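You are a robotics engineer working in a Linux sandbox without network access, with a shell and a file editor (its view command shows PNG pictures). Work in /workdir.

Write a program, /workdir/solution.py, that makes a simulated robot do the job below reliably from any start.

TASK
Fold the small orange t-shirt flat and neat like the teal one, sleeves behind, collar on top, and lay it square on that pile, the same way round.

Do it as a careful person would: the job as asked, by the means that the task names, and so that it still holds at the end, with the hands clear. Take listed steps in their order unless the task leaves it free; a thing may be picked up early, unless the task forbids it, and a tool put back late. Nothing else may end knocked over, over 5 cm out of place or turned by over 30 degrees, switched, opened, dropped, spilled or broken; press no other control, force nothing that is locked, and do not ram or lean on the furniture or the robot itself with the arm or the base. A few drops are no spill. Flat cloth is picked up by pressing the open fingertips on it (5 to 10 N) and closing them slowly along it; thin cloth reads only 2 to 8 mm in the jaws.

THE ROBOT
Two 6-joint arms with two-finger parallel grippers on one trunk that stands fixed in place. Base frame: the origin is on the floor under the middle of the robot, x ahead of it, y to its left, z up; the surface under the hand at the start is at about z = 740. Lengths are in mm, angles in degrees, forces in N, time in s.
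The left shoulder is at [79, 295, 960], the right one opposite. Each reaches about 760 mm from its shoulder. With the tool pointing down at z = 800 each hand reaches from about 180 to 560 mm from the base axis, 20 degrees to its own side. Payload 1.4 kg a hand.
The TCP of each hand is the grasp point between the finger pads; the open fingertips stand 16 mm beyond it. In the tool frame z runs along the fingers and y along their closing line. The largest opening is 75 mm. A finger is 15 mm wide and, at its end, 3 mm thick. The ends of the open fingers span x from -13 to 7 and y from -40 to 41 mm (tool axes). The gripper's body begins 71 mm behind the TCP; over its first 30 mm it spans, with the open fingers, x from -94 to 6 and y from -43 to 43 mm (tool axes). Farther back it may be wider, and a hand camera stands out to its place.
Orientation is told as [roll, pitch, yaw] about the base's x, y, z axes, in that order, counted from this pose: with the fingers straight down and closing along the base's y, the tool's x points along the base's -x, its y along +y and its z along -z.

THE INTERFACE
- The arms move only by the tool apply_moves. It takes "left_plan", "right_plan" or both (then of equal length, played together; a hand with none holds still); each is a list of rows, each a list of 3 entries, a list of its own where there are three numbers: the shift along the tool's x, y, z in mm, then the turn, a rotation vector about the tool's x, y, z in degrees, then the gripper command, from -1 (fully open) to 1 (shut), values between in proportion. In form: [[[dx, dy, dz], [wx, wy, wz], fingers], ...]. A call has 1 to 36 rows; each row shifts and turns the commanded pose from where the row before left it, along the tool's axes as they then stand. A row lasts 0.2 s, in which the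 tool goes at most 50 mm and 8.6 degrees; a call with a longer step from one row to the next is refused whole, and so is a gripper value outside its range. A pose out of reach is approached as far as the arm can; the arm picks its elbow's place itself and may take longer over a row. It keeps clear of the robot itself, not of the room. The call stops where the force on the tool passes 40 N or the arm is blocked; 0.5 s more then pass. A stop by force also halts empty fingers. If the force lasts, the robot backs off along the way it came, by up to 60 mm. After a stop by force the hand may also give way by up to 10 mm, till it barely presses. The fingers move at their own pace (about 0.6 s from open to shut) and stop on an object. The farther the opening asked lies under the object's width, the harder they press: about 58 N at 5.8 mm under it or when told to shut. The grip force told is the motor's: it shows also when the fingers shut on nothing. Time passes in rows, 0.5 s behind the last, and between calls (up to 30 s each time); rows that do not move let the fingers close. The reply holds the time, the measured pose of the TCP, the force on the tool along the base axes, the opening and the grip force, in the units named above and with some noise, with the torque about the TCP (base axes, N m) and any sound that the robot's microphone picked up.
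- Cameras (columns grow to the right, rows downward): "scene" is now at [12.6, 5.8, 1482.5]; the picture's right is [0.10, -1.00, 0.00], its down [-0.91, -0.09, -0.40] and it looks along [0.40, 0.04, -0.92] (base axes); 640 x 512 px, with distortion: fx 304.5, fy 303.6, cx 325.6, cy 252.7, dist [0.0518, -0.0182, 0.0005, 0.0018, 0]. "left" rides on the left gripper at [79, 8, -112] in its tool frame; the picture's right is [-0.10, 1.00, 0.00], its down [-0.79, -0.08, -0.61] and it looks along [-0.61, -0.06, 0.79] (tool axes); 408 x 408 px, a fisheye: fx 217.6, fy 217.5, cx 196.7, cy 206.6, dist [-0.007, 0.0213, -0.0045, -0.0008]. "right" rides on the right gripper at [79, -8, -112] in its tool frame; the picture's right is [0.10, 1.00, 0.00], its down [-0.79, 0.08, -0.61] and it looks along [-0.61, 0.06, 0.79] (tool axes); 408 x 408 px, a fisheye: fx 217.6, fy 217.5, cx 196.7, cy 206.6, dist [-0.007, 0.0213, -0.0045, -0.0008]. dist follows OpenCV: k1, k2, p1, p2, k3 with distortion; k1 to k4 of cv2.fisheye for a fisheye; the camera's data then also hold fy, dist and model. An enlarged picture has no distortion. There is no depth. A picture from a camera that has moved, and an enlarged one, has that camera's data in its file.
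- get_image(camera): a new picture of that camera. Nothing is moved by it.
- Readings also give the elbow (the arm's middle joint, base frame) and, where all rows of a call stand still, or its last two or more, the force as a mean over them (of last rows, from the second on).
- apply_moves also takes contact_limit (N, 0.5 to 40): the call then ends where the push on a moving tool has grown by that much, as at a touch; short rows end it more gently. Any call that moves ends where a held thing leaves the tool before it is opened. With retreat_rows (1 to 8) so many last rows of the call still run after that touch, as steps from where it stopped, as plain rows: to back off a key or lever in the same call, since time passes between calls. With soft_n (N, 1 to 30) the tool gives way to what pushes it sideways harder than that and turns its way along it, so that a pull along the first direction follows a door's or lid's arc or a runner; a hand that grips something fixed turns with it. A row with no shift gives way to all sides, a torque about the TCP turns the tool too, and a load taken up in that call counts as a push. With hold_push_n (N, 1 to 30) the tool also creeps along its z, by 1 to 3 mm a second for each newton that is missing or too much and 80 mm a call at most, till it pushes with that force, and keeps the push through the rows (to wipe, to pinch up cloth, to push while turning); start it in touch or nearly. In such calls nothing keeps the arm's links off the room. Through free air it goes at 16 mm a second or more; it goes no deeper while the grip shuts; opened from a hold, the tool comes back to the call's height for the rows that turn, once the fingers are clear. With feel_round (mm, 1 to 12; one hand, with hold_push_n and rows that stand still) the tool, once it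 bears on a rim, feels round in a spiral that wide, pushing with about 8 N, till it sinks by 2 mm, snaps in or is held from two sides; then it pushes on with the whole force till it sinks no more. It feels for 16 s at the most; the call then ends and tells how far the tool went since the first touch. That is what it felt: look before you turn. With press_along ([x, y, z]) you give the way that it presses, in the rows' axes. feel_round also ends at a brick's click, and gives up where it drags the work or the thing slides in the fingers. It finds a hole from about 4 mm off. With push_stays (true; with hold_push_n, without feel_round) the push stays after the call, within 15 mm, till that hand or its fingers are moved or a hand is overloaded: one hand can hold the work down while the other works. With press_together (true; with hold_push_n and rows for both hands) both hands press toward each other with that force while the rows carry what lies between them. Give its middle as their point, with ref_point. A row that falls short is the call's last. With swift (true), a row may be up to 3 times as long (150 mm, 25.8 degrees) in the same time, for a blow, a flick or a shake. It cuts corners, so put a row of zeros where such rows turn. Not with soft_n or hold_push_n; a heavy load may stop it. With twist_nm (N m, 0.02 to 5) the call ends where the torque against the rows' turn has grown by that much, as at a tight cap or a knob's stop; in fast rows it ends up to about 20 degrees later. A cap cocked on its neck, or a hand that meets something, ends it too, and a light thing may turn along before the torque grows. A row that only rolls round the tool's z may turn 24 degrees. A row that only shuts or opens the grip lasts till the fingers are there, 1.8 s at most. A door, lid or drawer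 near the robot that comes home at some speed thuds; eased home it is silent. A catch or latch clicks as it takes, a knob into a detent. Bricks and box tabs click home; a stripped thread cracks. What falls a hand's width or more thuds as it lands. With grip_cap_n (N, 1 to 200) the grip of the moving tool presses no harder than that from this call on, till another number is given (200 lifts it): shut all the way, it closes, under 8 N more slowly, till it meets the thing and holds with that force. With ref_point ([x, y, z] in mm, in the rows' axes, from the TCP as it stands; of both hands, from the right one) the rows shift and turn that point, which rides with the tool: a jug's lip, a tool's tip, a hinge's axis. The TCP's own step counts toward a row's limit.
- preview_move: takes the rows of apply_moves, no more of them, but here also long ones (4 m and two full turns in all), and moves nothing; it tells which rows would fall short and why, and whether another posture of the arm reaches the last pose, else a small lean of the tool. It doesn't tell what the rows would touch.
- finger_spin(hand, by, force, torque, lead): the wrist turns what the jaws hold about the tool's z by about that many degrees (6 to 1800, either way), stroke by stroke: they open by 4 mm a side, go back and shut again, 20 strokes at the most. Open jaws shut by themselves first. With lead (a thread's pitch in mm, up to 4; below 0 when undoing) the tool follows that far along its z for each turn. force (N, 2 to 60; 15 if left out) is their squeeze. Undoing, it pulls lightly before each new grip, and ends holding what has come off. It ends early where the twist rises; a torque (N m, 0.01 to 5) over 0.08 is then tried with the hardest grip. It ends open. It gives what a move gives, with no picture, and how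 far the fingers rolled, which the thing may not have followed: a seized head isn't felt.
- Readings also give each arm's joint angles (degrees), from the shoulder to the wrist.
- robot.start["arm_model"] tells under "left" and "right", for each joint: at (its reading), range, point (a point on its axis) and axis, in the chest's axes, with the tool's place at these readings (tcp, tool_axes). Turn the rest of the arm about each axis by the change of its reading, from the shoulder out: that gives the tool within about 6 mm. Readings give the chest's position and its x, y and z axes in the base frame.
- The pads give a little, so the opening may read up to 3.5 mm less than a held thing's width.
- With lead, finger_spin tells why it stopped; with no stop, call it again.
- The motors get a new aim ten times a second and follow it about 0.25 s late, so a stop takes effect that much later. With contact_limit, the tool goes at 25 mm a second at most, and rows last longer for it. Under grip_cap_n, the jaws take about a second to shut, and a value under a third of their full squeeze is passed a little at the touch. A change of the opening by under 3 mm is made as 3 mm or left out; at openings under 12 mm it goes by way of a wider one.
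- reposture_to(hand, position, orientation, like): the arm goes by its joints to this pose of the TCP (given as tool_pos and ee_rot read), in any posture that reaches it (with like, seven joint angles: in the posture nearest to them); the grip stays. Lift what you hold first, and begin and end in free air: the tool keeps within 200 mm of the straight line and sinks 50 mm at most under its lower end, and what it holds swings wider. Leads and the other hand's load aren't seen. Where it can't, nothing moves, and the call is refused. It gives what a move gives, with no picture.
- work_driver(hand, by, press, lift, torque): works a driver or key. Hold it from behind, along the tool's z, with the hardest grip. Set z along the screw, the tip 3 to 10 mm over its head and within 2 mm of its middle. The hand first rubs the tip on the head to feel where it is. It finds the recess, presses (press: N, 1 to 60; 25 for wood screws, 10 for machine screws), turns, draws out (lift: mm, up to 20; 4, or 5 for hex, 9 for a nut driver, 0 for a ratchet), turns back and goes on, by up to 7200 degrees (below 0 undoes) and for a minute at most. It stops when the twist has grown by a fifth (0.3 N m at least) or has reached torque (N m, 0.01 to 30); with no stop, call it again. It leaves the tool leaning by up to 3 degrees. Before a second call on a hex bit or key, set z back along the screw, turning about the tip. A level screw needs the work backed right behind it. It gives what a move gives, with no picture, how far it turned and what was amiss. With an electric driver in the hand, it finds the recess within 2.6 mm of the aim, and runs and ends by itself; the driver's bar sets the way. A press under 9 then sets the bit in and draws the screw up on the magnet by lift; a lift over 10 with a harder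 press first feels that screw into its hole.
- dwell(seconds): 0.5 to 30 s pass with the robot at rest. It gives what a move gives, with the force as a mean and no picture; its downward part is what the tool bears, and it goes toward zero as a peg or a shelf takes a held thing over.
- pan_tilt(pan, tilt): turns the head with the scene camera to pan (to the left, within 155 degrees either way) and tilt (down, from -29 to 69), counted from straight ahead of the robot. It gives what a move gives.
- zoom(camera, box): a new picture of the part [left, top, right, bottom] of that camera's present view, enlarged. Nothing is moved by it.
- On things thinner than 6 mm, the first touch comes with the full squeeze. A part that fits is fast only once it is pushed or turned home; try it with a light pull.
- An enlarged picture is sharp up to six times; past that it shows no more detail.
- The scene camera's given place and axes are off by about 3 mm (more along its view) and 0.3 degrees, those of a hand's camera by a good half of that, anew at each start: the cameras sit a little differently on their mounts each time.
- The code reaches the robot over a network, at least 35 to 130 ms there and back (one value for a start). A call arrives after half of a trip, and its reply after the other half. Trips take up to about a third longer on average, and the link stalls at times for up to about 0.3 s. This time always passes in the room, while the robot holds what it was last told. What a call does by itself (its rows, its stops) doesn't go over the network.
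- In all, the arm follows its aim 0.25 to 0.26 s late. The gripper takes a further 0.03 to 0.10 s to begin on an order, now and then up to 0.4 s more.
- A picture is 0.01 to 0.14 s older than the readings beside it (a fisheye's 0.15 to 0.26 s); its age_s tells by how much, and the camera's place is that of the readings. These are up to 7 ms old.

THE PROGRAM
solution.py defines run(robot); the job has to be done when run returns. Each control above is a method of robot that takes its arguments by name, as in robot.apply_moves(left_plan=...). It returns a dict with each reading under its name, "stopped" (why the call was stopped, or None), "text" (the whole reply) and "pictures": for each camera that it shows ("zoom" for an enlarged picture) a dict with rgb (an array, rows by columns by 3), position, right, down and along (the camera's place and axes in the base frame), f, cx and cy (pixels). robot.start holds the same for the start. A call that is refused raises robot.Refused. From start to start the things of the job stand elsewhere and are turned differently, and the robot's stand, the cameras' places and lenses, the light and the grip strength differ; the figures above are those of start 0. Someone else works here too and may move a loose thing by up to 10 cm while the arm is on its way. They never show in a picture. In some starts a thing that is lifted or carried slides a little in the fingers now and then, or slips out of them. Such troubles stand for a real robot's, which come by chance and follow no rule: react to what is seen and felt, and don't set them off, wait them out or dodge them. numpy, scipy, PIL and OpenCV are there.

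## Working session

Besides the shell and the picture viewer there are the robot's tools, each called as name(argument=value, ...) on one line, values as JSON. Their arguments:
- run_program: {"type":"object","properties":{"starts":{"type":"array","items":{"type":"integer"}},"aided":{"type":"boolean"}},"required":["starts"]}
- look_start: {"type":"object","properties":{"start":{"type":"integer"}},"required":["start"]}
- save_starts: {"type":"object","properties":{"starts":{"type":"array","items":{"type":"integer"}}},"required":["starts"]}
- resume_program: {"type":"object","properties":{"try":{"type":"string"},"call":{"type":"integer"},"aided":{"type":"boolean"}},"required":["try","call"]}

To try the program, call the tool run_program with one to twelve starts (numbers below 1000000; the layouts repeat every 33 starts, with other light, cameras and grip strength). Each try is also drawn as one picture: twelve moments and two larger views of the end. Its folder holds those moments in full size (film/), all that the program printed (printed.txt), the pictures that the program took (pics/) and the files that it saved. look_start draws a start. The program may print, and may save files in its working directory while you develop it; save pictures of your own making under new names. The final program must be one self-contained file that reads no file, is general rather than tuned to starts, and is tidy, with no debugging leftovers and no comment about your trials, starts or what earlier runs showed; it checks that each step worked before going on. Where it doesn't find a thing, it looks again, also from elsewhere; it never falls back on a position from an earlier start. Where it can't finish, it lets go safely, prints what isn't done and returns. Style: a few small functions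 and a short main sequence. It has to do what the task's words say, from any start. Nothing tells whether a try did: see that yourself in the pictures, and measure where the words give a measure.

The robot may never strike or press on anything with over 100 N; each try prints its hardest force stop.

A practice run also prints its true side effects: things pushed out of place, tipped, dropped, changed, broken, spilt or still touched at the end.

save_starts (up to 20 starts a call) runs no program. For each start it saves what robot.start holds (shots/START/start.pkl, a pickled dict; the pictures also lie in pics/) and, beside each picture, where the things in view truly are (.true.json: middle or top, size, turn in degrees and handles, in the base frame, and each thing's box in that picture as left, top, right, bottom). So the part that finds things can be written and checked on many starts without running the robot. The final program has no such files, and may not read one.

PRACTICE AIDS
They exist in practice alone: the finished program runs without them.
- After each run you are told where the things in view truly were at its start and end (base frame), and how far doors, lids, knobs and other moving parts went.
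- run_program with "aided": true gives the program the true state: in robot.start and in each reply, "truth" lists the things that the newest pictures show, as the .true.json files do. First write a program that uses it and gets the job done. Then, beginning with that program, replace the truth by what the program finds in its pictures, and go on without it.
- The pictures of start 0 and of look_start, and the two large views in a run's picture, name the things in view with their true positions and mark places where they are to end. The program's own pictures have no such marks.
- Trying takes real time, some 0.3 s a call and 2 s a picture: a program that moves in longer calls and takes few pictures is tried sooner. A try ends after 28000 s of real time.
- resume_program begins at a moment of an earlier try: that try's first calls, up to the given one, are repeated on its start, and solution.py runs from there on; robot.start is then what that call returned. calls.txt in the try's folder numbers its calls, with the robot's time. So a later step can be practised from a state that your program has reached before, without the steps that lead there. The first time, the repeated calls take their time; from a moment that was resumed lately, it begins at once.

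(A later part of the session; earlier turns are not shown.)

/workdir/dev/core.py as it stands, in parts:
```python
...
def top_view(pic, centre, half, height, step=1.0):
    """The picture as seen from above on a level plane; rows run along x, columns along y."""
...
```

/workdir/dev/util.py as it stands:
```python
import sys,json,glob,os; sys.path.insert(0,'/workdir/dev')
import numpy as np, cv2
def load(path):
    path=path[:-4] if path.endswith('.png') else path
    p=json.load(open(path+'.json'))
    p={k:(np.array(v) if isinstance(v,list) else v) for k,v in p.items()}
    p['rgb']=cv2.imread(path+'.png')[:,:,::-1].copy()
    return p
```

```bash
cd /workdir; cat dev/exp_tow.py; cat dev/show.py dev/tops.py; ls runs | tr '\n' ' '; cat dev/piles_all.json
```

```text
import os
RUN = int(re.findall(r"(\d+)_start", os.getcwd())[-1])

def scoop2(arms, hand, spot, towards, depth, hold=None, tilt=50, opening=55):
    d = unit(towards)
    options = [(tool(towards - 90, 0, tilt), 1), (tool(towards + 90, 0, -tilt), -1)]
    axes, k = max(options, key=lambda o: margin(hand, spot, o[0]))
    lower = lambda a, z: spot + a * d + z * UP + k * (opening / 2 + 3) * axes[:, 1] + 3 * axes[:, 0]
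    other = HANDS[hand == "left"]
    if hold is not None:
        o = tool(heading(hold - SHOULDER[other]), 10)
        arms.approach({other: (hold, o)}, 0, 40)
        arms.move({other: [(hold + 2 * UP, lean(other, hold, o))]}, step=8)
    arms.approach({hand: (lower(-22, 0), axes)}, opening, 15)
    arms.move({hand: [(lower(-22, -12), axes)]}, step=8)
    floor = arms.pose(hand)[0][2] - lower(0, 0)[2]
    DBG("down %.0f" % floor)
    lift = np.zeros(3)
    for a in (-22, -10, 2, depth / 2 + 1, depth):
        goal = lower(a, floor + 6)
        arms.move({hand: [(goal + lift, axes)]}, step=8)
        lift += 0.6 * (goal - arms.pose(hand)[0]) * UP
        DBG("in %.0f" % a)
    DBG("under", cams=[hand])
    arms.grip([hand], 0)
    DBG("shut", cams=[hand])
    if hold is not None:
        arms.rise([other]); arms.park([other])
    return axes, k

def reachable(hand, tip, axes, about):
    for a, b in sorted(((a, b) for a in range(-60, 71, 3) for b in range(-40, 41, 5)), key=lambda t: abs(t[0]) + 2 * abs(t[1])):
        o = turn(UP, b) @ turn(about, a) @ axes
        if margin(hand, tip, o) > 4:
            return o
    return axes

def tilted(yaw, towards, angle):
    return turn(unit(towards - 90), angle) @ tool(yaw)

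def slide2(arms, frame, goal, spots, shape, spread=0.0, low=(215, -np.inf)):
    swing = wrap(goal.angle - frame.angle)
    middle = np.mean(list(spots.values()), 0)
    start, end = frame.at(*middle), goal.at(*middle)
    shares = np.linspace(0, 1, int(max(abs(swing) / 7, np.linalg.norm(end - start) / 25, 2)) + 2)
    rim = np.c_[shape - start[:2], np.zeros(len(shape))]
    centres = [start + t * (end - start) for t in shares]
    for t, centre in zip(shares[1:], centres[1:]):
        centre[:2] = np.maximum(centre[:2], low - (rim @ turn(UP, swing * t).T).min(0)[:2])
    paths = {}
    for hand, spot in spots.items():
        arm = frame.at(*spot) - start
        tips = [c + turn(UP, swing * t) @ arm * (1 + spread * min(4 * t, 1) / np.linalg.norm(arm)) for c, t in zip(centres, shares)]
        yaw = heading(tips[len(tips) // 2] - SHOULDER[hand]) - swing / 2
        paths[hand] = [(p, lean(hand, p, tool(yaw + swing * t))) for p, t in zip(tips, shares)]
    arms.approach({h: p[0] for h, p in paths.items()}, 0, 30)
    arms.press(HANDS, firm=0.7)
    DBG("pressed")
    arms.move({h: [(np.append(p[:2], arms.aim[h][0][2]), axes) for p, axes in path[1:]] for h, path in paths.items()})
    DBG("slid")
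    lag = {h: (arms.aim[h][0] - arms.pose(h)[0]) * [1, 1, 0] for h in HANDS}
    arms.shift(lag, step=20)
    arms.shift({h: 30 * UP - lag[h] for h in HANDS}, step=20)
    arms.rise(HANDS)
    arms.park()

def fold_collar(arms, frame, points, line, V):
    opening = V["opening"]
    local = frame.local(points)
    poses, paths, wipes = {}, {}, {}
    for hand, side in (("left", 1), ("right", -1)):
        slant = V["slant"]
        corner = np.array([V["s"], edge(local, 1, side, 330, 410)(415) - side * V["inset"]])
        out = np.array([np.cos(np.radians(slant)), side * np.sin(np.radians(slant))])
        middle, inner = corner - out * opening / 2, corner - out * opening
        start, end = frame.at(*middle), frame.at(2 * line - inner[0] + V["short"], inner[1] + side * V["taut"], V["z"])
        tips = [start] + arc(start, end, 0.75 * (inner[0] - line), 20)
        path = []
        for i, p in enumerate(tips):
            t = i / 20
            yaw = frame.angle - side * (90 - np.interp(t, [0, 0.5, 1], [slant, 0, -V["end"]]))
            towards = frame.angle - side * np.interp(t, [0, 0.4], [90 - slant, V["apart"]])
            axes = tilted(yaw, towards, V["lean"])
            axes = lean(hand, p, axes, axes[:, 1] if i == 0 else None)
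            path.append((p + 3 * axes[:, 0], axes))
        poses[hand], paths[hand] = path[0], path[1:]
        wipes[hand] = -unit(frame.angle - side * V["wdir"])
    offsets = pinch(arms, poses, points, opening, 7)
    if offsets is not None:
        for a, b in ((0, 6), (6, 11), (11, 16), (16, 20)):
            arms.move({h: [(p + offsets[h] * max(0, 1 - (a + i) / 10), o) for i, (p, o) in enumerate(path[a:b])] for h, path in paths.items()})
            DBG("arc", zoom=frame.at(200, 0), half=240)
        DBG("over", cams=HANDS)
        arms.grip(HANDS, 14)
        ends = {h: arms.aim[h][0] + wipes[h] * V["wipe"] for h in HANDS}
        arms.move({h: [(p, lean(h, p, arms.aim[h][1]))] for h, p in ends.items()}, step=15)
        DBG("wiped", cams=HANDS)
    arms.rise(HANDS)
    arms.park()


def tow_path(grip, angle, goal, goal_angle, L=170, n=12):
    """Hand path that brings a trailing packet from one heading to another."""
    a, b = grip - L * unit(angle), goal - L * unit(goal_angle)
    span = np.linalg.norm(b - a)
    ta, tb = unit(angle) * span, unit(goal_angle) * span
    out = []
    for t in np.linspace(0, 1, n + 1)[1:]:
        p = (2*t**3 - 3*t**2 + 1) * a + (t**3 - 2*t**2 + t) * ta + (-2*t**3 + 3*t**2) * b + (t**3 - t**2) * tb
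        d = (6*t**2 - 6*t) * a + (3*t**2 - 4*t + 1) * ta + (-6*t**2 + 6*t) * b + (3*t**2 - 2*t) * tb
        out.append((p + L * unit(heading(d)), heading(d)))
    return out


def run(robot):
    arms = Arms(robot)
    SETUP(arms)
    V = {29: dict(high=85, top=122, d=125, low=62, end=168, tilt=25),
         30: dict(high=100, top=150, d=100, low=62, end=168, tilt=25)}[RUN]
    pile, size = Frame((444, -382), 25), np.array([218, 190])
    k = 1
    tip = arms.aim["right"][0] * [1, 1, 0] + TABLE * UP
    goal = pile.at(size[0] / 2 - 105, size[1] / 2 - V["d"])
    way = tow_path(tip, 3 - 90, goal, pile.angle - 90)
    def pose(p, a, most):
        for tilt in range(int(most), -1, -1):
            o = tool(a + 180 - 90 * k, 0, k * tilt)
            if margin("right", p, o) > 4: break
        print(p.round(), round(a), tilt)
        return p, o
    path = []
    for i, (p, a) in enumerate(way):
        d = size[1] / 2 - pile.local(p)[1]
        z = min(45 + 20 * i, np.interp(d, [-20, 70], [V["high"], V["top"]]))
        path.append(pose(p + z * UP, a, max(V["tilt"], 50 - 6 * (i + 1))))
    for i in range(0, 12, 3):
        arms.move({"right": path[i:i + 3]}, step=20)
        DBG("tow", zoom=path[i + 2][0] + 70 * pile.v, half=200)
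    DBG("top", cams=["right"])
    down = [pose(pile.at(size[0] / 2 - 105, size[1] / 2 - V["d"] - (V["end"] - V["d"]) * np.sin(t), V["low"] + (V["top"] - V["low"]) * (1 - t / (np.pi / 2))), pile.angle - 90, V["tilt"]) for t in np.linspace(0, np.pi / 2, 5)[1:]]
    arms.move({"right": down}, step=20)
    DBG("end", cams=["right"], zoom=pile.origin, half=200)
    arms.grip(["right"], 30)
    p = down[-1][0] - 45 * pile.v + 5 * UP
    arms.move({"right": [(p, lean("right", p, down[-1][1]))]}, step=10)
    DBG("free", cams=["right"])
    arms.rise(["right"], 160)
    arms.park()
    points = find(arms, "orange", PILE_HEIGHT + 14)
    box, size = rectangle(points, pile.angle)
    print("final", pile.local(box.origin).round(), round(box.angle - pile.angle, 1), size.round())
# usage: show.py out size cols run[,run] [expr]: pictures of runs in order
import cv2,glob,numpy as np,os,sys
out,size,cols,runs=sys.argv[1:5]; size=int(size); cols=int(cols); expr=sys.argv[5] if len(sys.argv)>5 else 'A'
rows=[]
for r in runs.split(','):
    d=sorted(glob.glob(f'/workdir/runs/{r}*'))[0]
    fs=sorted(glob.glob(d+'/pics/*.png'))
    Z=[f for f in fs if 'zoom' in f]; L=[f for f in fs if 'left' in f]; R=[f for f in fs if 'right' in f]; S=[f for f in fs if 'scene' in f]
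    A=[f for f in fs if 'scene' not in f]
    t=[]
    for f in eval(expr):
        im=cv2.imread(f)
        if 'right' in f: im=im[30:330,50:350]
        if 'left' in f: im=im[20:310,55:345][::-1,::-1]
        h,w=im.shape[:2]; m=max(h,w); c=np.zeros((m,m,3),np.uint8); c[:h,:w]=im
        im=cv2.resize(c,(size,size),interpolation=cv2.INTER_AREA); cv2.putText(im,f'{r} '+os.path.basename(f)[:-4],(3,14),0,0.45,(255,255,255),1); t.append(im)
    rows+=[t[i:i+cols] for i in range(0,len(t),cols)]
cv2.imwrite(f'/workdir/dev/{out}.png',np.vstack([np.hstack(r+[np.zeros((size,size,3),np.uint8)]*(cols-len(r))) for r in rows]))
# usage: tops.py out run starts first last [size]: top views of the zoom pictures
from util import *
from core import *
out,run=sys.argv[1],sys.argv[2]
starts=sys.argv[3].split(','); sel=sys.argv[4]; size=int(sys.argv[5]) if len(sys.argv)>5 else 300
rows=[]
for s in starts:
    fs=sorted(glob.glob(f'/workdir/runs/{run}_start{s}/pics/*_zoom.png'))
    fs=eval('fs['+sel+']')
    row=[]
    for f in fs:
        p=load(f)
        d=p['along']; d=d+p['right']*(p['rgb'].shape[1]/2-p['cx'])/p['f']+p['down']*(p['rgb'].shape[0]/2-p['cy'])/p['f']; c=p['position']+d*(745-p['position'][2])/d[2]
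        o=outline(p,'orange',c,330,5,2.0)
        half=250
        if o is not None:
            c=(o.max(0)+o.min(0))/2; half=max(np.ptp(o,axis=0).max()/2+20,150)
        im=top_view(p,c,half,8,2*half/size)[::-1,::-1,::-1][:size,:size].clip(0,255).astype(np.uint8).copy()
        cv2.putText(im,s+' '+os.path.basename(f)[:3],(3,14),0,0.45,(255,255,255),1,cv2.LINE_AA)
        row.append(im)
    rows.append(row)
cols=int(sys.argv[6]) if len(sys.argv)>6 else None
if cols:
    t=sum(rows,[]); rows=[t[i:i+cols] for i in range(0,len(t),cols)]
n=max(map(len,rows))
cv2.imwrite(f'/workdir/dev/{out}.png',np.vstack([np.hstack(r+[np.zeros((size,size,3),np.uint8)]*(n-len(r))) for r in rows]))
002_start1 004_start0 005_start1 005_start16 005_start7 006_start0 006_start1 006_start19 006_start23 006_start4 006_start7 007_start1 007_start16 007_start18 007_start19 007_start2 007_start22 007_start23 007_start4 008_start0 008_start1 008_start15 008_start17 008_start7 008_start9 009_start0 009_start1 009_start15 009_start17 009_start18 009_start19 009_start2 009_start7 009_start9 010_start0 010_start1 010_start15 010_start17 010_start18 010_start19 010_start48 010_start51 010_start7 010_start9 011_start0 011_start1 011_start15 011_start17 011_start18 011_start19 011_start48 011_start51 011_start7 011_start9 012_start0 013_start0 014_start0 015_start0 016_start0 017_start0 018_start0 019_start0 020_start0 021_start0 022_start0 023_start0 024_start0 025_start0 026_start0 027_start0 028_start0 029_start0 030_start0 031_start0 031_start11 031_start14 031_start15 031_start18 031_start19 031_start2 031_start24 031_start25 031_start26 031_start5 031_start6 032_start14 033_start14 034_start14 035_start14 [[0, 449.0, -390.0, 24.0], [1, 364.0, -412.0, 7.0], [2, 430.0, -476.0, 31.0], [3, 383.0, -424.0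, 25.0], [4, 392.0, -375.0, 1.0], [5, 420.0, -565.0, 20.0], [6, 442.0, -287.0, -29.0], [7, 415.0, -405.0, 10.0], [8, 410.0, -393.0, 19.0], [9, 367.0, -294.0, -6.0], [10, 470.0, -477.0, 13.0], [11, 333.0, -455.0, 19.0], [12, 430.0, -481.0, 29.0], [13, 311.0, -457.0, 5.0], [14, 444.0, -491.0, -23.0], [15, 552.0, -340.0, 11.0], [16, 436.0, -288.0, 11.0], [17, 371.0, -511.0, -11.0], [18, 355.0, -295.0, -12.0], [19, 355.0, -374.0, 25.0], [20, 469.0, -318.0, 1.0], [21, 444.0, -333.0, 32.0], [22, 359.0, -361.0, -18.0], [23, 359.0, -329.0, 2.0], [24, 428, -560, -5], [25, 558.0, -482.0, 20.0], [26, 454, -433, 2], [27, 335.0, -469.0, 22.0], [28, 328.0, -395.0, -13.0], [29, 431.0, -339.0, 9.0], [30, 436.0, -395.0, 31.0], [31, 410.0, -361.0, -20.0], [32, 307.0, -510.0, -3.0]]
```

View /workdir/start0/pics/000_scene.png

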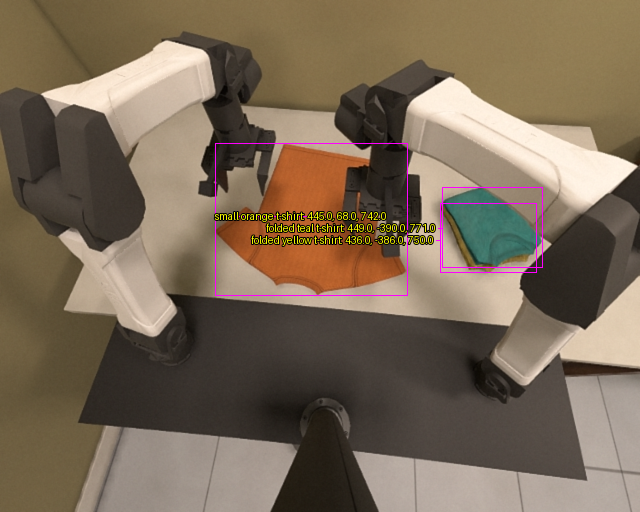

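```bash
cd /workdir; cat runs/028_start0/log.txt | head -60; ls runs/028_start0/pics runs/030_start0/pics runs/030_start0; cat runs/030_start0/log.txt; cd dev; python3 show.py a 330 5 028_start0,030_start0 "A[:10]"
```

```text
{}
pile [ 444. -382.  740.] 25.0 [218. 190.]
down -2 t=177/291 | l [319  22 751] e[2 0 9] F[-1  1  4] w0.0 | r [ 323 -119  762] e[ 1 -1 10] F[ 0 -4  7] w55.2
in -22 t=178/298 | l [319  22 751] e[2 0 9] F[0 0 5] w0.0 | r [ 321 -119  766] e[-2  0 -2] F[ 1 -1 -1] w55.5
in -10 t=179/305 | l [319  22 751] e[2 0 9] F[0 0 5] w0.0 | r [ 320 -107  767] e[-2 -1 -2] F[ 1  0 -1] w55.5
in 2 t=180/311 | l [319  22 751] e[2 0 9] F[-1  0  4] w0.0 | r [319 -95 767] e[-2 -1 -2] F[ 1  0 -1] w55.5
in 14 t=181/318 | l [319  22 751] e[2 0 9] F[0 0 4] w0.0 | r [318 -84 768] e[-2 -1 -1] F[ 2 -1 -1] w55.5
in 25 t=182/325 | l [319  22 751] e[2 0 9] F[0 0 5] w0.0 | r [318 -73 769] e[-2 -2  0] F[ 1  1 -1] w55.5
under t=182/325 | l [319  22 751] e[2 0 9] F[0 0 5] w0.0 | r [318 -73 769] e[-2 -2  0] F[ 1  1 -1] w55.5
shut t=186/353 | l [319  22 751] e[2 0 9] F[-1  0  4] w0.0 | r [317 -73 768] e[-2 -1 -1] F[0 0 0] w6.0
k 1
0 [ 327. -104.  785.] -85 50
1 [ 335. -137.  805.] -83 50
2 [ 345. -170.  825.] -82 50
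3 [ 355. -202.  825.] -80 50
4 [ 367. -234.  825.] -78 50
5 [ 379. -265.  825.] -76 50
6 [ 393. -297.  825.] -75 50
7 [ 407. -327.  825.] -73 41
8 [ 423. -357.  825.] -71 32
9 [ 440. -387.  825.] -69 23
10 [ 458. -416.  814.] -67 17
11 [ 477. -444.  802.] -65 11
tow t=192/403 | r [ 330 -138  800] e[-6 -1 -5] F[ 0  1 -1] w6.0
tow t=193/418 | r [ 353 -201  826] e[-2  0  1] F[0 0 0] w6.0
tow t=195/440 | r [ 378 -265  827] e[-2  1  2] F[-3  2 -1] w6.0
tow t=196/457 | r [ 405 -326  825] e[-2  2  0] F[-2  2  0] w6.0
tow t=198/476 | r [ 437 -383  827] e[-3  4  2] F[2 0 1] w6.0
tow t=199/496 | r [ 473 -436  807] e[-4  8  5] F[-5  2  0] w6.0
end t=199/499 | r [ 473 -436  807] e[-4  8  5] F[-5  2  0] w6.0
open t=200/511 | r [ 475 -440  805] e[-2  4  3] F[-2  1  0] w30.0
free t=202/529 | r [ 492 -480  799] e[-4  4 -8] F[3 1 0] w30.0
final [-6. 21.] -0.6 [229. 242.]
runs/028_start0/pics:
161_scene.json
161_scene.png
162_zoom.json
162_zoom.png
163_scene.json
163_scene.png
164_zoom.json
164_zoom.png
177_right.json
177_right.png
180_right.json
180_right.png
184_zoom.json
184_zoom.png
186_zoom.json
186_zoom.png
188_zoom.json
188_zoom.png
191_zoom.json
191_zoom.png
193_zoom.json
193_zoom.png
195_zoom.json
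195_zoom.png
196_right.json
196_right.png
198_right.json
198_right.png
200_right.json
200_right.png
203_scene.json
203_scene.png
204_zoom.json
204_zoom.png

runs/030_start0:
calls.txt
film
film.png
log.txt
pics
printed.txt
solution.py

runs/030_start0/pics:
187_scene.json
187_scene.png
188_zoom.json
188_zoom.png
190_zoom.json
190_zoom.png
192_zoom.json
192_zoom.png
194_zoom.json
194_zoom.png
195_right.json
195_right.png
197_right.json
197_right.png
198_zoom.json
198_zoom.png
202_right.json
202_right.png
205_scene.json
205_scene.png
206_zoom.json
206_zoom.png
{}
[ 322. -101.  785.] -86 44
[ 327. -128.  805.] -85 38
[ 334. -156.  825.] -84 32
[ 341. -183.  840.] -82 26
[ 350. -211.  840.] -81 25
[ 360. -238.  840.] -79 25
[ 371. -264.  840.] -77 25
[ 384. -290.  843.] -75 25
[ 398. -315.  859.] -73 25
[ 414. -339.  875.] -70 25
[ 431. -363.  890.] -68 17
[ 450. -385.  890.] -65 11
tow t=192/59 | r [ 330 -153  823] e[-4  3 -2] F[ 2  0 -1] w6.0
tow t=194/84 | r [ 360 -233  845] e[0 4 5] F[-2  1  0] w6.0
tow t=196/107 | r [ 399 -311  864] e[1 4 5] F[-3  1 -1] w6.0
tow t=198/133 | r [ 449 -380  895] e[-1  4  5] F[-5  1 -2] w6.0
top t=198/136 | r [ 449 -380  895] e[-1  4  5] F[-5  1 -2] w6.0
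[ 461. -408.  868.] -65 11
[ 470. -428.  846.] -65 11
[ 476. -442.  824.] -65 12
[ 478. -446.  802.] -65 12
end t=200/164 | r [ 483 -442  813] e[ 5  4 11] F[-4  1  1] w6.0
free t=203/193 | r [ 496 -481  807] e[-2  6  0] F[-1  0 -1] w30.0
final [ 0. -6.] -1.2 [238. 247.]
```

View /workdir/dev/a.png

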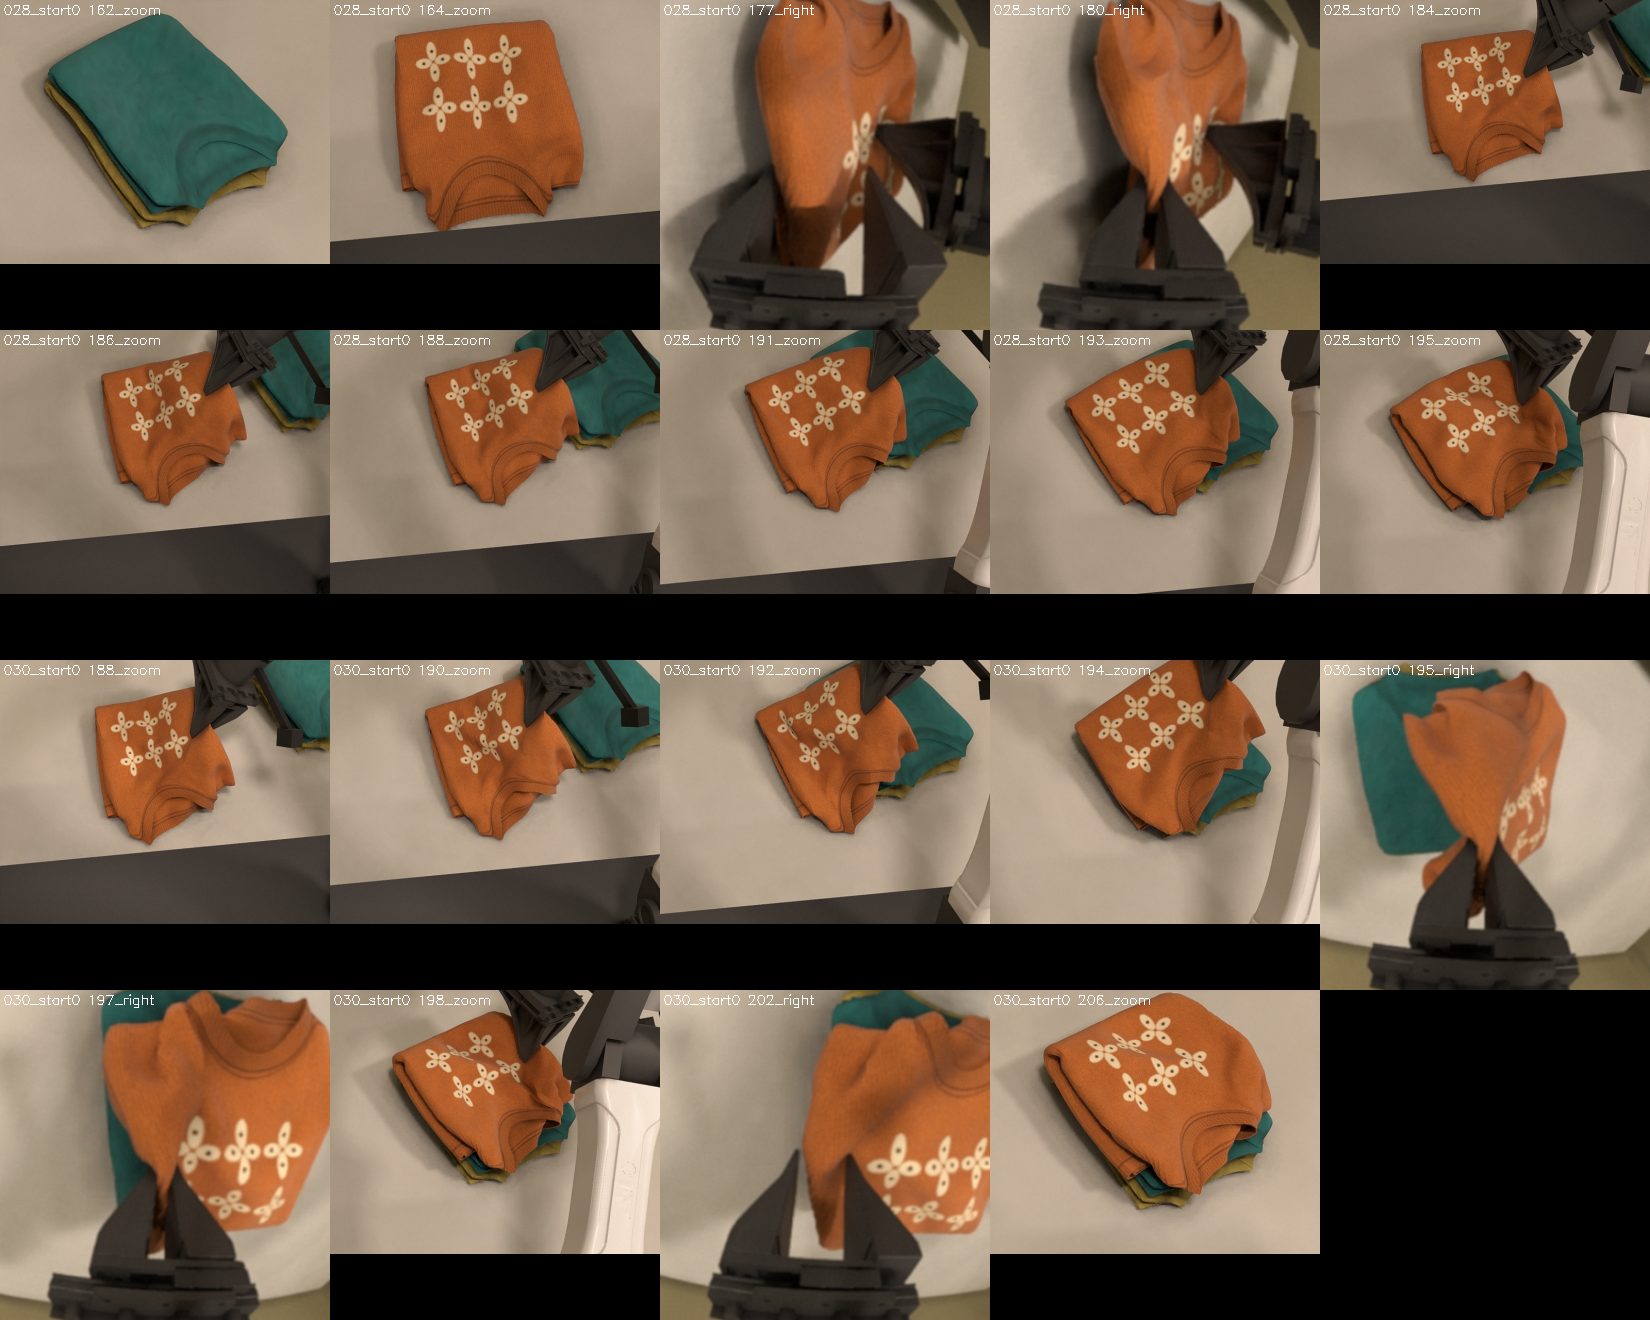

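```bash
cd /workdir; cat runs/030_start0/printed.txt; echo ----; cat runs/031_start15/printed.txt | tail -20; echo ---; cat runs/031_start15/log.txt; ls runs/031_start15/pics | tail; cat shots/0/pics/*scene.true.json | head -80
```

```text
----
---
{'collar': {'opening': 33, 'slant': 50, 's': 427, 'inset': -2, 'taut': 10}, 'tow': {'over': 18, 'open': 45, 'wipe': 25, 'up': 15}}
gap 3.36542251851167
turned frame [ 494. -173.] 92.2 v+ [164. 164.] v- [-164. -162.] ext [   2. -256.] [447. 254.]
pressed {'right': [6.0, -5.0], 'left': [2.0, -10.0]} t=34/189 | l [258 151 741] e[ 3  1 11] F[-2  0 10] w32.9 | r [ 356 -165  743] e[ 2  3 13] F[-2 -1  8] w33.1
pressed {'right': [2.0, 2.0], 'left': [1.0, 0.0]} t=38/231 | l [259 141 741] e[ 1  1 11] F[-2  1 11] w32.9 | r [ 359 -172  743] e[-1  1 14] F[-2 -1  9] w32.9
lifted t=41/308 | l [256 143 756] e[-2  3 -2] F[ 1 -1 -1] w2.0 | r [ 357 -176  754] e[-3 -3 -4] F[-2  0  0] w3.4
swept t=52/452 | l [557 148 759] e[ 1 -5  5] F[-5  3  1] w13.9 | r [ 453 -167  757] e[0 1 3] F[-2 -1  0] w14.6
near frame [ 473. -175.] 91.7 v+ [90. 85.] v- [-167. -162.] ext [  -3. -255.] [447.  91.]
slid frame [ 329. -174.] 90.2 v+ [92. 85.] v- [-169. -162.] ext [  -1. -255.] [448.  91.]
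pressed {'right': [8.0, -4.0], 'left': [7.0, -5.0]} t=82/587 | l [554 153 744] e[ 4 -4 16] F[2 0 4] w32.9 | r [ 473 -157  743] e[ 2  5 16] F[-4  0  6] w33.1
pressed {'right': [-2.0, -1.0], 'left': [-1.0, -3.0]} t=85/628 | l [561 150 744] e[ 4 -2 16] F[2 1 4] w32.9 | r [ 480 -161  743] e[ 1  4 16] F[-3  0  7] w33.1
lifted t=89/687 | l [550 153 748] e[ -6   1 -10] F[ 2 -2 -1] w2.9 | r [ 473 -166  746] e[ -6   0 -12] F[ 2  0 -1] w3.4
swept t=99/839 | l [268 151 758] e[-3  2  0] F[ 2  0 -1] w13.9 | r [ 370 -163  751] e[ 0 -1 -3] F[ 1  0 -1] w14.4
strip frame [ 328. -179.] 87.9 v+ [89. 87.] v- [-87. -89.] ext [  2. -89.] [447.  90.]
radial frame [205.   5.] -1.1 v+ [88. 87.] v- [-90. -84.] ext [  2. -90.] [446.  89.]
pressed {'left': [-1.0, 7.0], 'right': [-6.0, -8.0]} t=135/1050 | l [627  66 754] e[ 7 -5 21] F[0 1 2] w32.9 | r [627 -77 743] e[10  3 21] F[-3 -1  4] w32.9
pressed {'left': [1.0, 9.0], 'right': [3.0, -6.0]} t=139/1111 | l [626  68 754] e[  7 -10  21] F[0 0 4] w32.9 | r [620 -84 743] e[ 9  4 21] F[0 0 2] w32.9
pressed {'left': [0.0, 1.0], 'right': [-6.0, -2.0]} t=143/1171 | l [624  80 753] e[ 5 -6 21] F[-4  0  3] w32.9 | r [623 -91 743] e[ 8  3 20] F[-3 -1  3] w32.9
lifted t=147/1218 | l [619  79 755] e[-1 -7 -3] F[ 4 -2  0] w2.0 | r [610 -93 748] e[ -4   1 -10] F[ 4  2 -1] w1.6
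over t=151/1280 | l [263  74 770] e[3 0 6] F[1 0 1] w2.0 | r [260 -69 770] e[3 2 6] F[0 0 1] w1.6
pile [ 544. -338.  740.] 11.8 [219. 190.]
packet [324.   6. 740.] -1.5 93 [230. 190.]
runway [470.  30. 740.] 12
packet [467.  27. 740.] 11.7 93 [230. 192.]
down -2 t=186/1414 | l [461  64 752] e[ 2 -2 10] F[0 0 2] w0.0 | r [488 -69 761] e[ 4 -2 10] F[-2  0  2] w55.1
under t=191/1452 | l [461  63 751] e[ 2 -3  9] F[-1  1  1] w0.0 | r [474 -24 767] e[ 0 -3 -8] F[2 0 0] w55.3
shut t=194/1481 | l [461  64 751] e[ 2 -2  9] F[0 0 3] w0.0 | r [473 -23 768] e[-1 -2 -7] F[0 0 1] w6.7
  !! margin right [ 520. -197.  830.] 511.0 [67. 31. 82. -1. -0.]
tow t=202/1553 | r [ 520 -197  825] e[ 0  0 -5] F[4 1 0] w6.5
  !! margin right [ 535. -264.  850.] 511.0 [ 68.  30.  83. -29.  -2.]
top t=206/1592 | r [ 549 -350  865] e[ -3   5 -10] F[3 0 0] w6.5
end t=208/1620 | r [ 564 -409  807] e[ 2 -5  5] F[-1  0  2] w6.5
free t=210/1672 | r [ 568 -424  819] e[1 4 2] F[-3  0 -1] w45.4
final [ -8. -24.] 3.0 97 [-132. -123.] [103.  83.]
173_zoom.json
173_zoom.png
175_right.json
175_right.png
178_right.json
178_right.png
182_scene.json
182_scene.png
183_zoom.json
183_zoom.png
{"time_s": 0.0, "things": [{"name": "small orange t-shirt", "centre": [445.0, 68.0, 742.0], "corners": [[652.0, -129.0, 742.0], [697.0, 201.0, 742.0], [366.0, 333.0, 743.0], [297.0, -167.0, 743.0]], "top_z": 748.0, "own_corners": [[697.0, 201.0, 742.0], [652.0, -129.0, 742.0], [297.0, -167.0, 743.0], [366.0, 333.0, 743.0]], "lies_open": 1.0, "neck": [244.0, 95.0, 742.0], "box": [215, 143, 407, 295]}, {"name": "folded teal t-shirt", "centre": [449.0, -390.0, 771.0], "size": [189.0, 229.0, 21.0], "yaw": 114.0, "tilt": 0, "foot_top_z": [761.0, 782.0], "box": [442, 187, 542, 267]}, {"name": "folded yellow t-shirt", "centre": [436.0,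 -386.0, 750.0], "size": [189.0, 229.0, 21.0], "yaw": 112.0, "tilt": 0, "foot_top_z": [738.0, 762.0], "box": [440, 203, 536, 272]}]}
```

View /workdir/runs/031_start15/film.png

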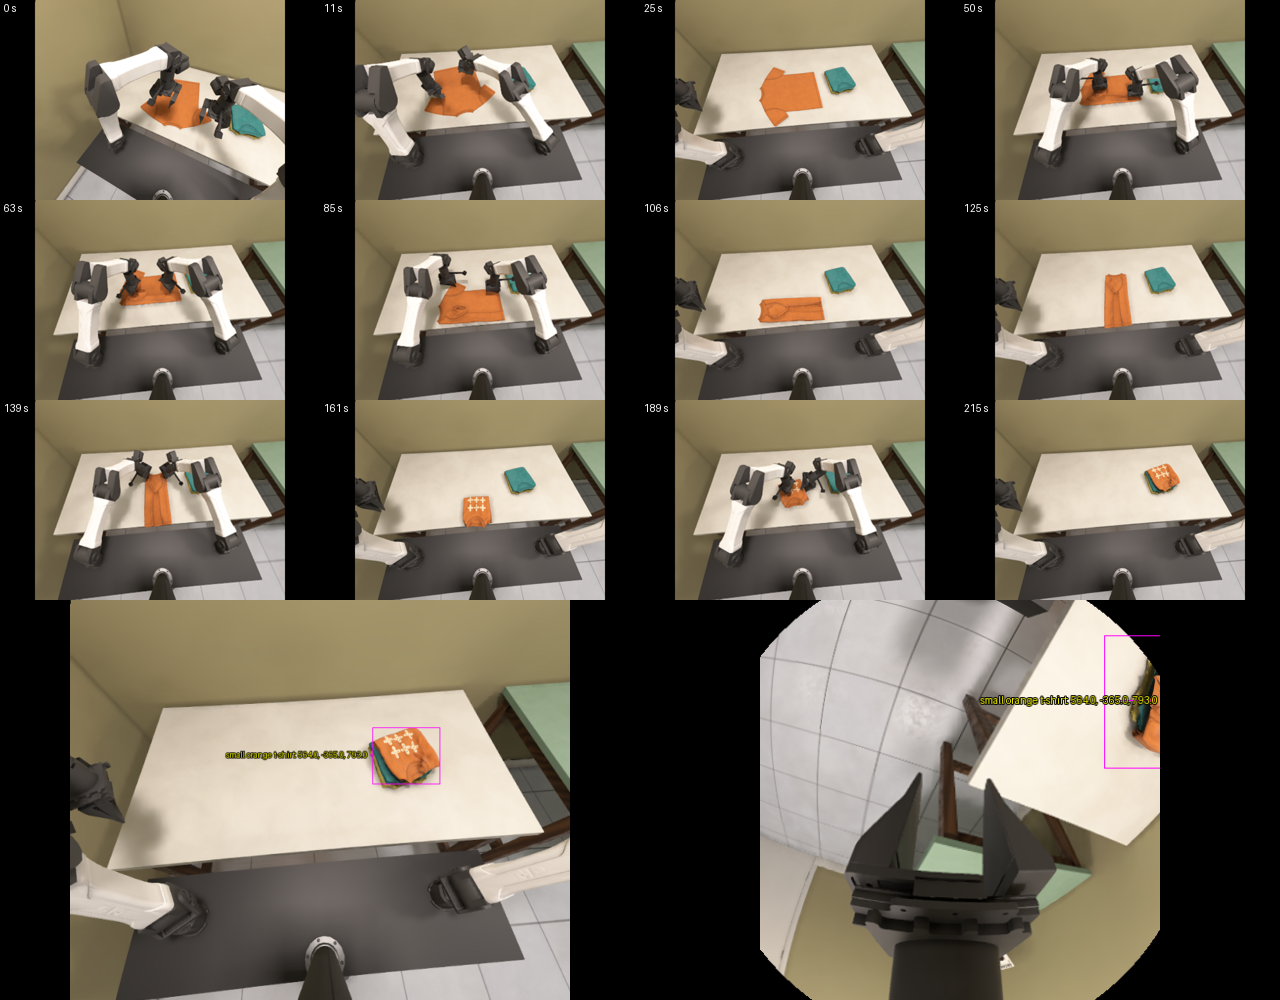

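```bash
cd /workdir/dev; python3 show.py a 420 4 031_start15 "A[-12:]"
```

```text
(no output)
```

View /workdir/dev/a.png

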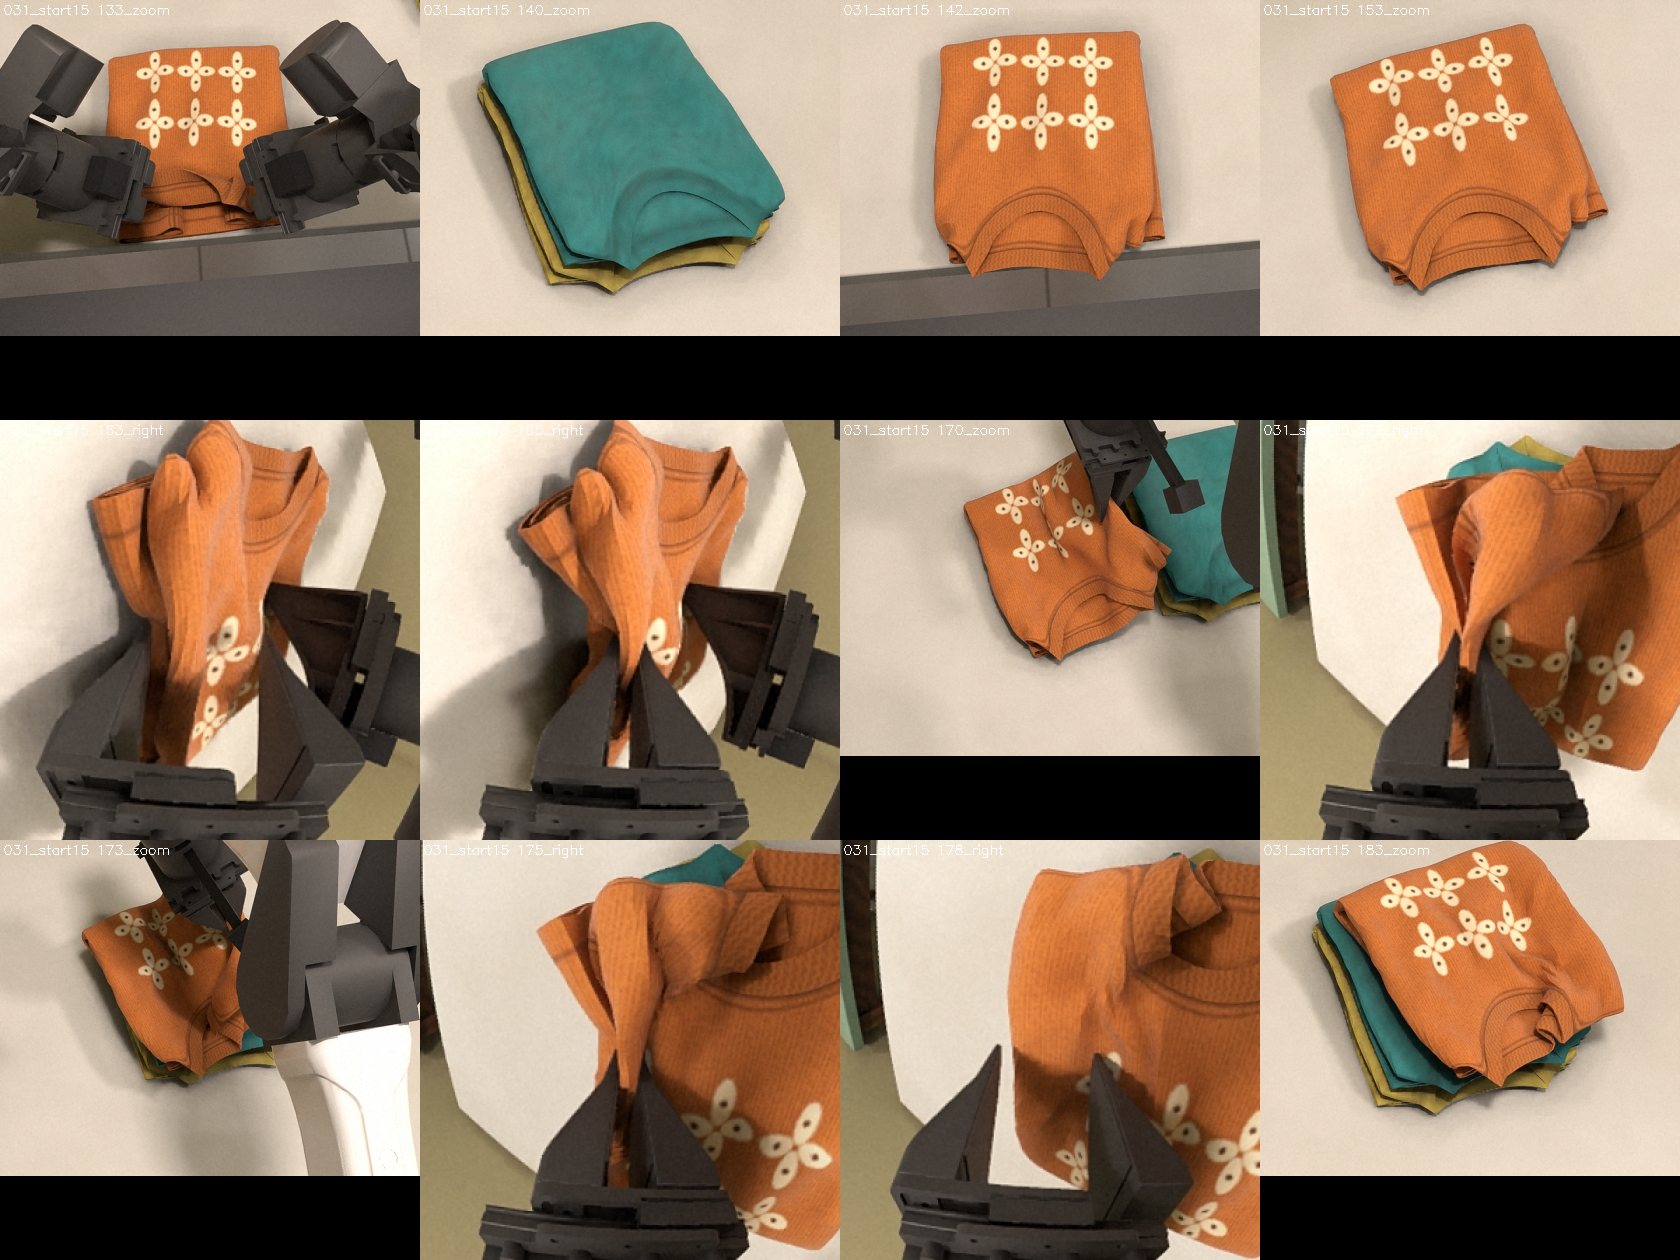

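```bash
cd /workdir/dev; cat util.py; cat > cmp.py <<'EOF'
# usage: cmp.py out file:height:angle ... : rectified views with a 20 mm grid, turned so that s is up
import sys
from util import *
from core import *
ims=[]
for a in sys.argv[2:]:
    f,h,ang=a.split(':'); h=float(h); ang=float(ang)
    f=glob.glob('/workdir/runs/'+f+'*.png')[0]
    p=load(f)
    d=p['along']+p['right']*(p['rgb'].shape[1]/2-p['cx'])/p['f']+p['down']*(p['rgb'].shape[0]/2-p['cy'])/p['f']; c=p['position']+d*(740+h-p['position'][2])/d[2]
    im=top_view(p,c,200,h,0.7)[::-1,::-1,::-1].clip(0,255).astype(np.uint8).copy()
    n=im.shape[0]
    im=cv2.warpAffine(im,cv2.getRotationMatrix2D((n/2,n/2),-ang,1),(n,n))
    m=int(50/0.7); im=im[m:-m,m:-m].copy(); n=im.shape[0]
    for k in np.arange(-140,141,20):
        for j in np.arange(-140,141,20): cv2.circle(im,(int(n/2+k/0.7),int(n/2+j/0.7)),1,(255,0,0),-1)
    cv2.putText(im,a,(3,14),0,0.45,(0,0,0),1,cv2.LINE_AA); ims.append(im)
cols=4
ims+= [np.zeros_like(ims[0])]*(-len(ims)%cols)
cv2.imwrite(f'/workdir/dev/{sys.argv[1]}.png',np.vstack([np.hstack(ims[i:i+cols]) for i in range(0,len(ims),cols)]))
EOF
ls ../runs/029_start0/pics | grep zoom.png | tail -1; python3 cmp.py a 028_start0/pics/164:14:0 028_start0/pics/204:56:24 029_start0/pics/206:56:24 030_start0/pics/206:56:24 031_start15/pics/153:14:12 031_start15/pics/183:56:12 031_start15/pics/140:40:12 028_start0/pics/162:40:24
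```

```text
import sys,json,glob,os; sys.path.insert(0,'/workdir/dev')
import numpy as np, cv2
def load(path):
    path=path[:-4] if path.endswith('.png') else path
    p=json.load(open(path+'.json'))
    p={k:(np.array(v) if isinstance(v,list) else v) for k,v in p.items()}
    p['rgb']=cv2.imread(path+'.png')[:,:,::-1].copy()
    return p
206_zoom.png
```

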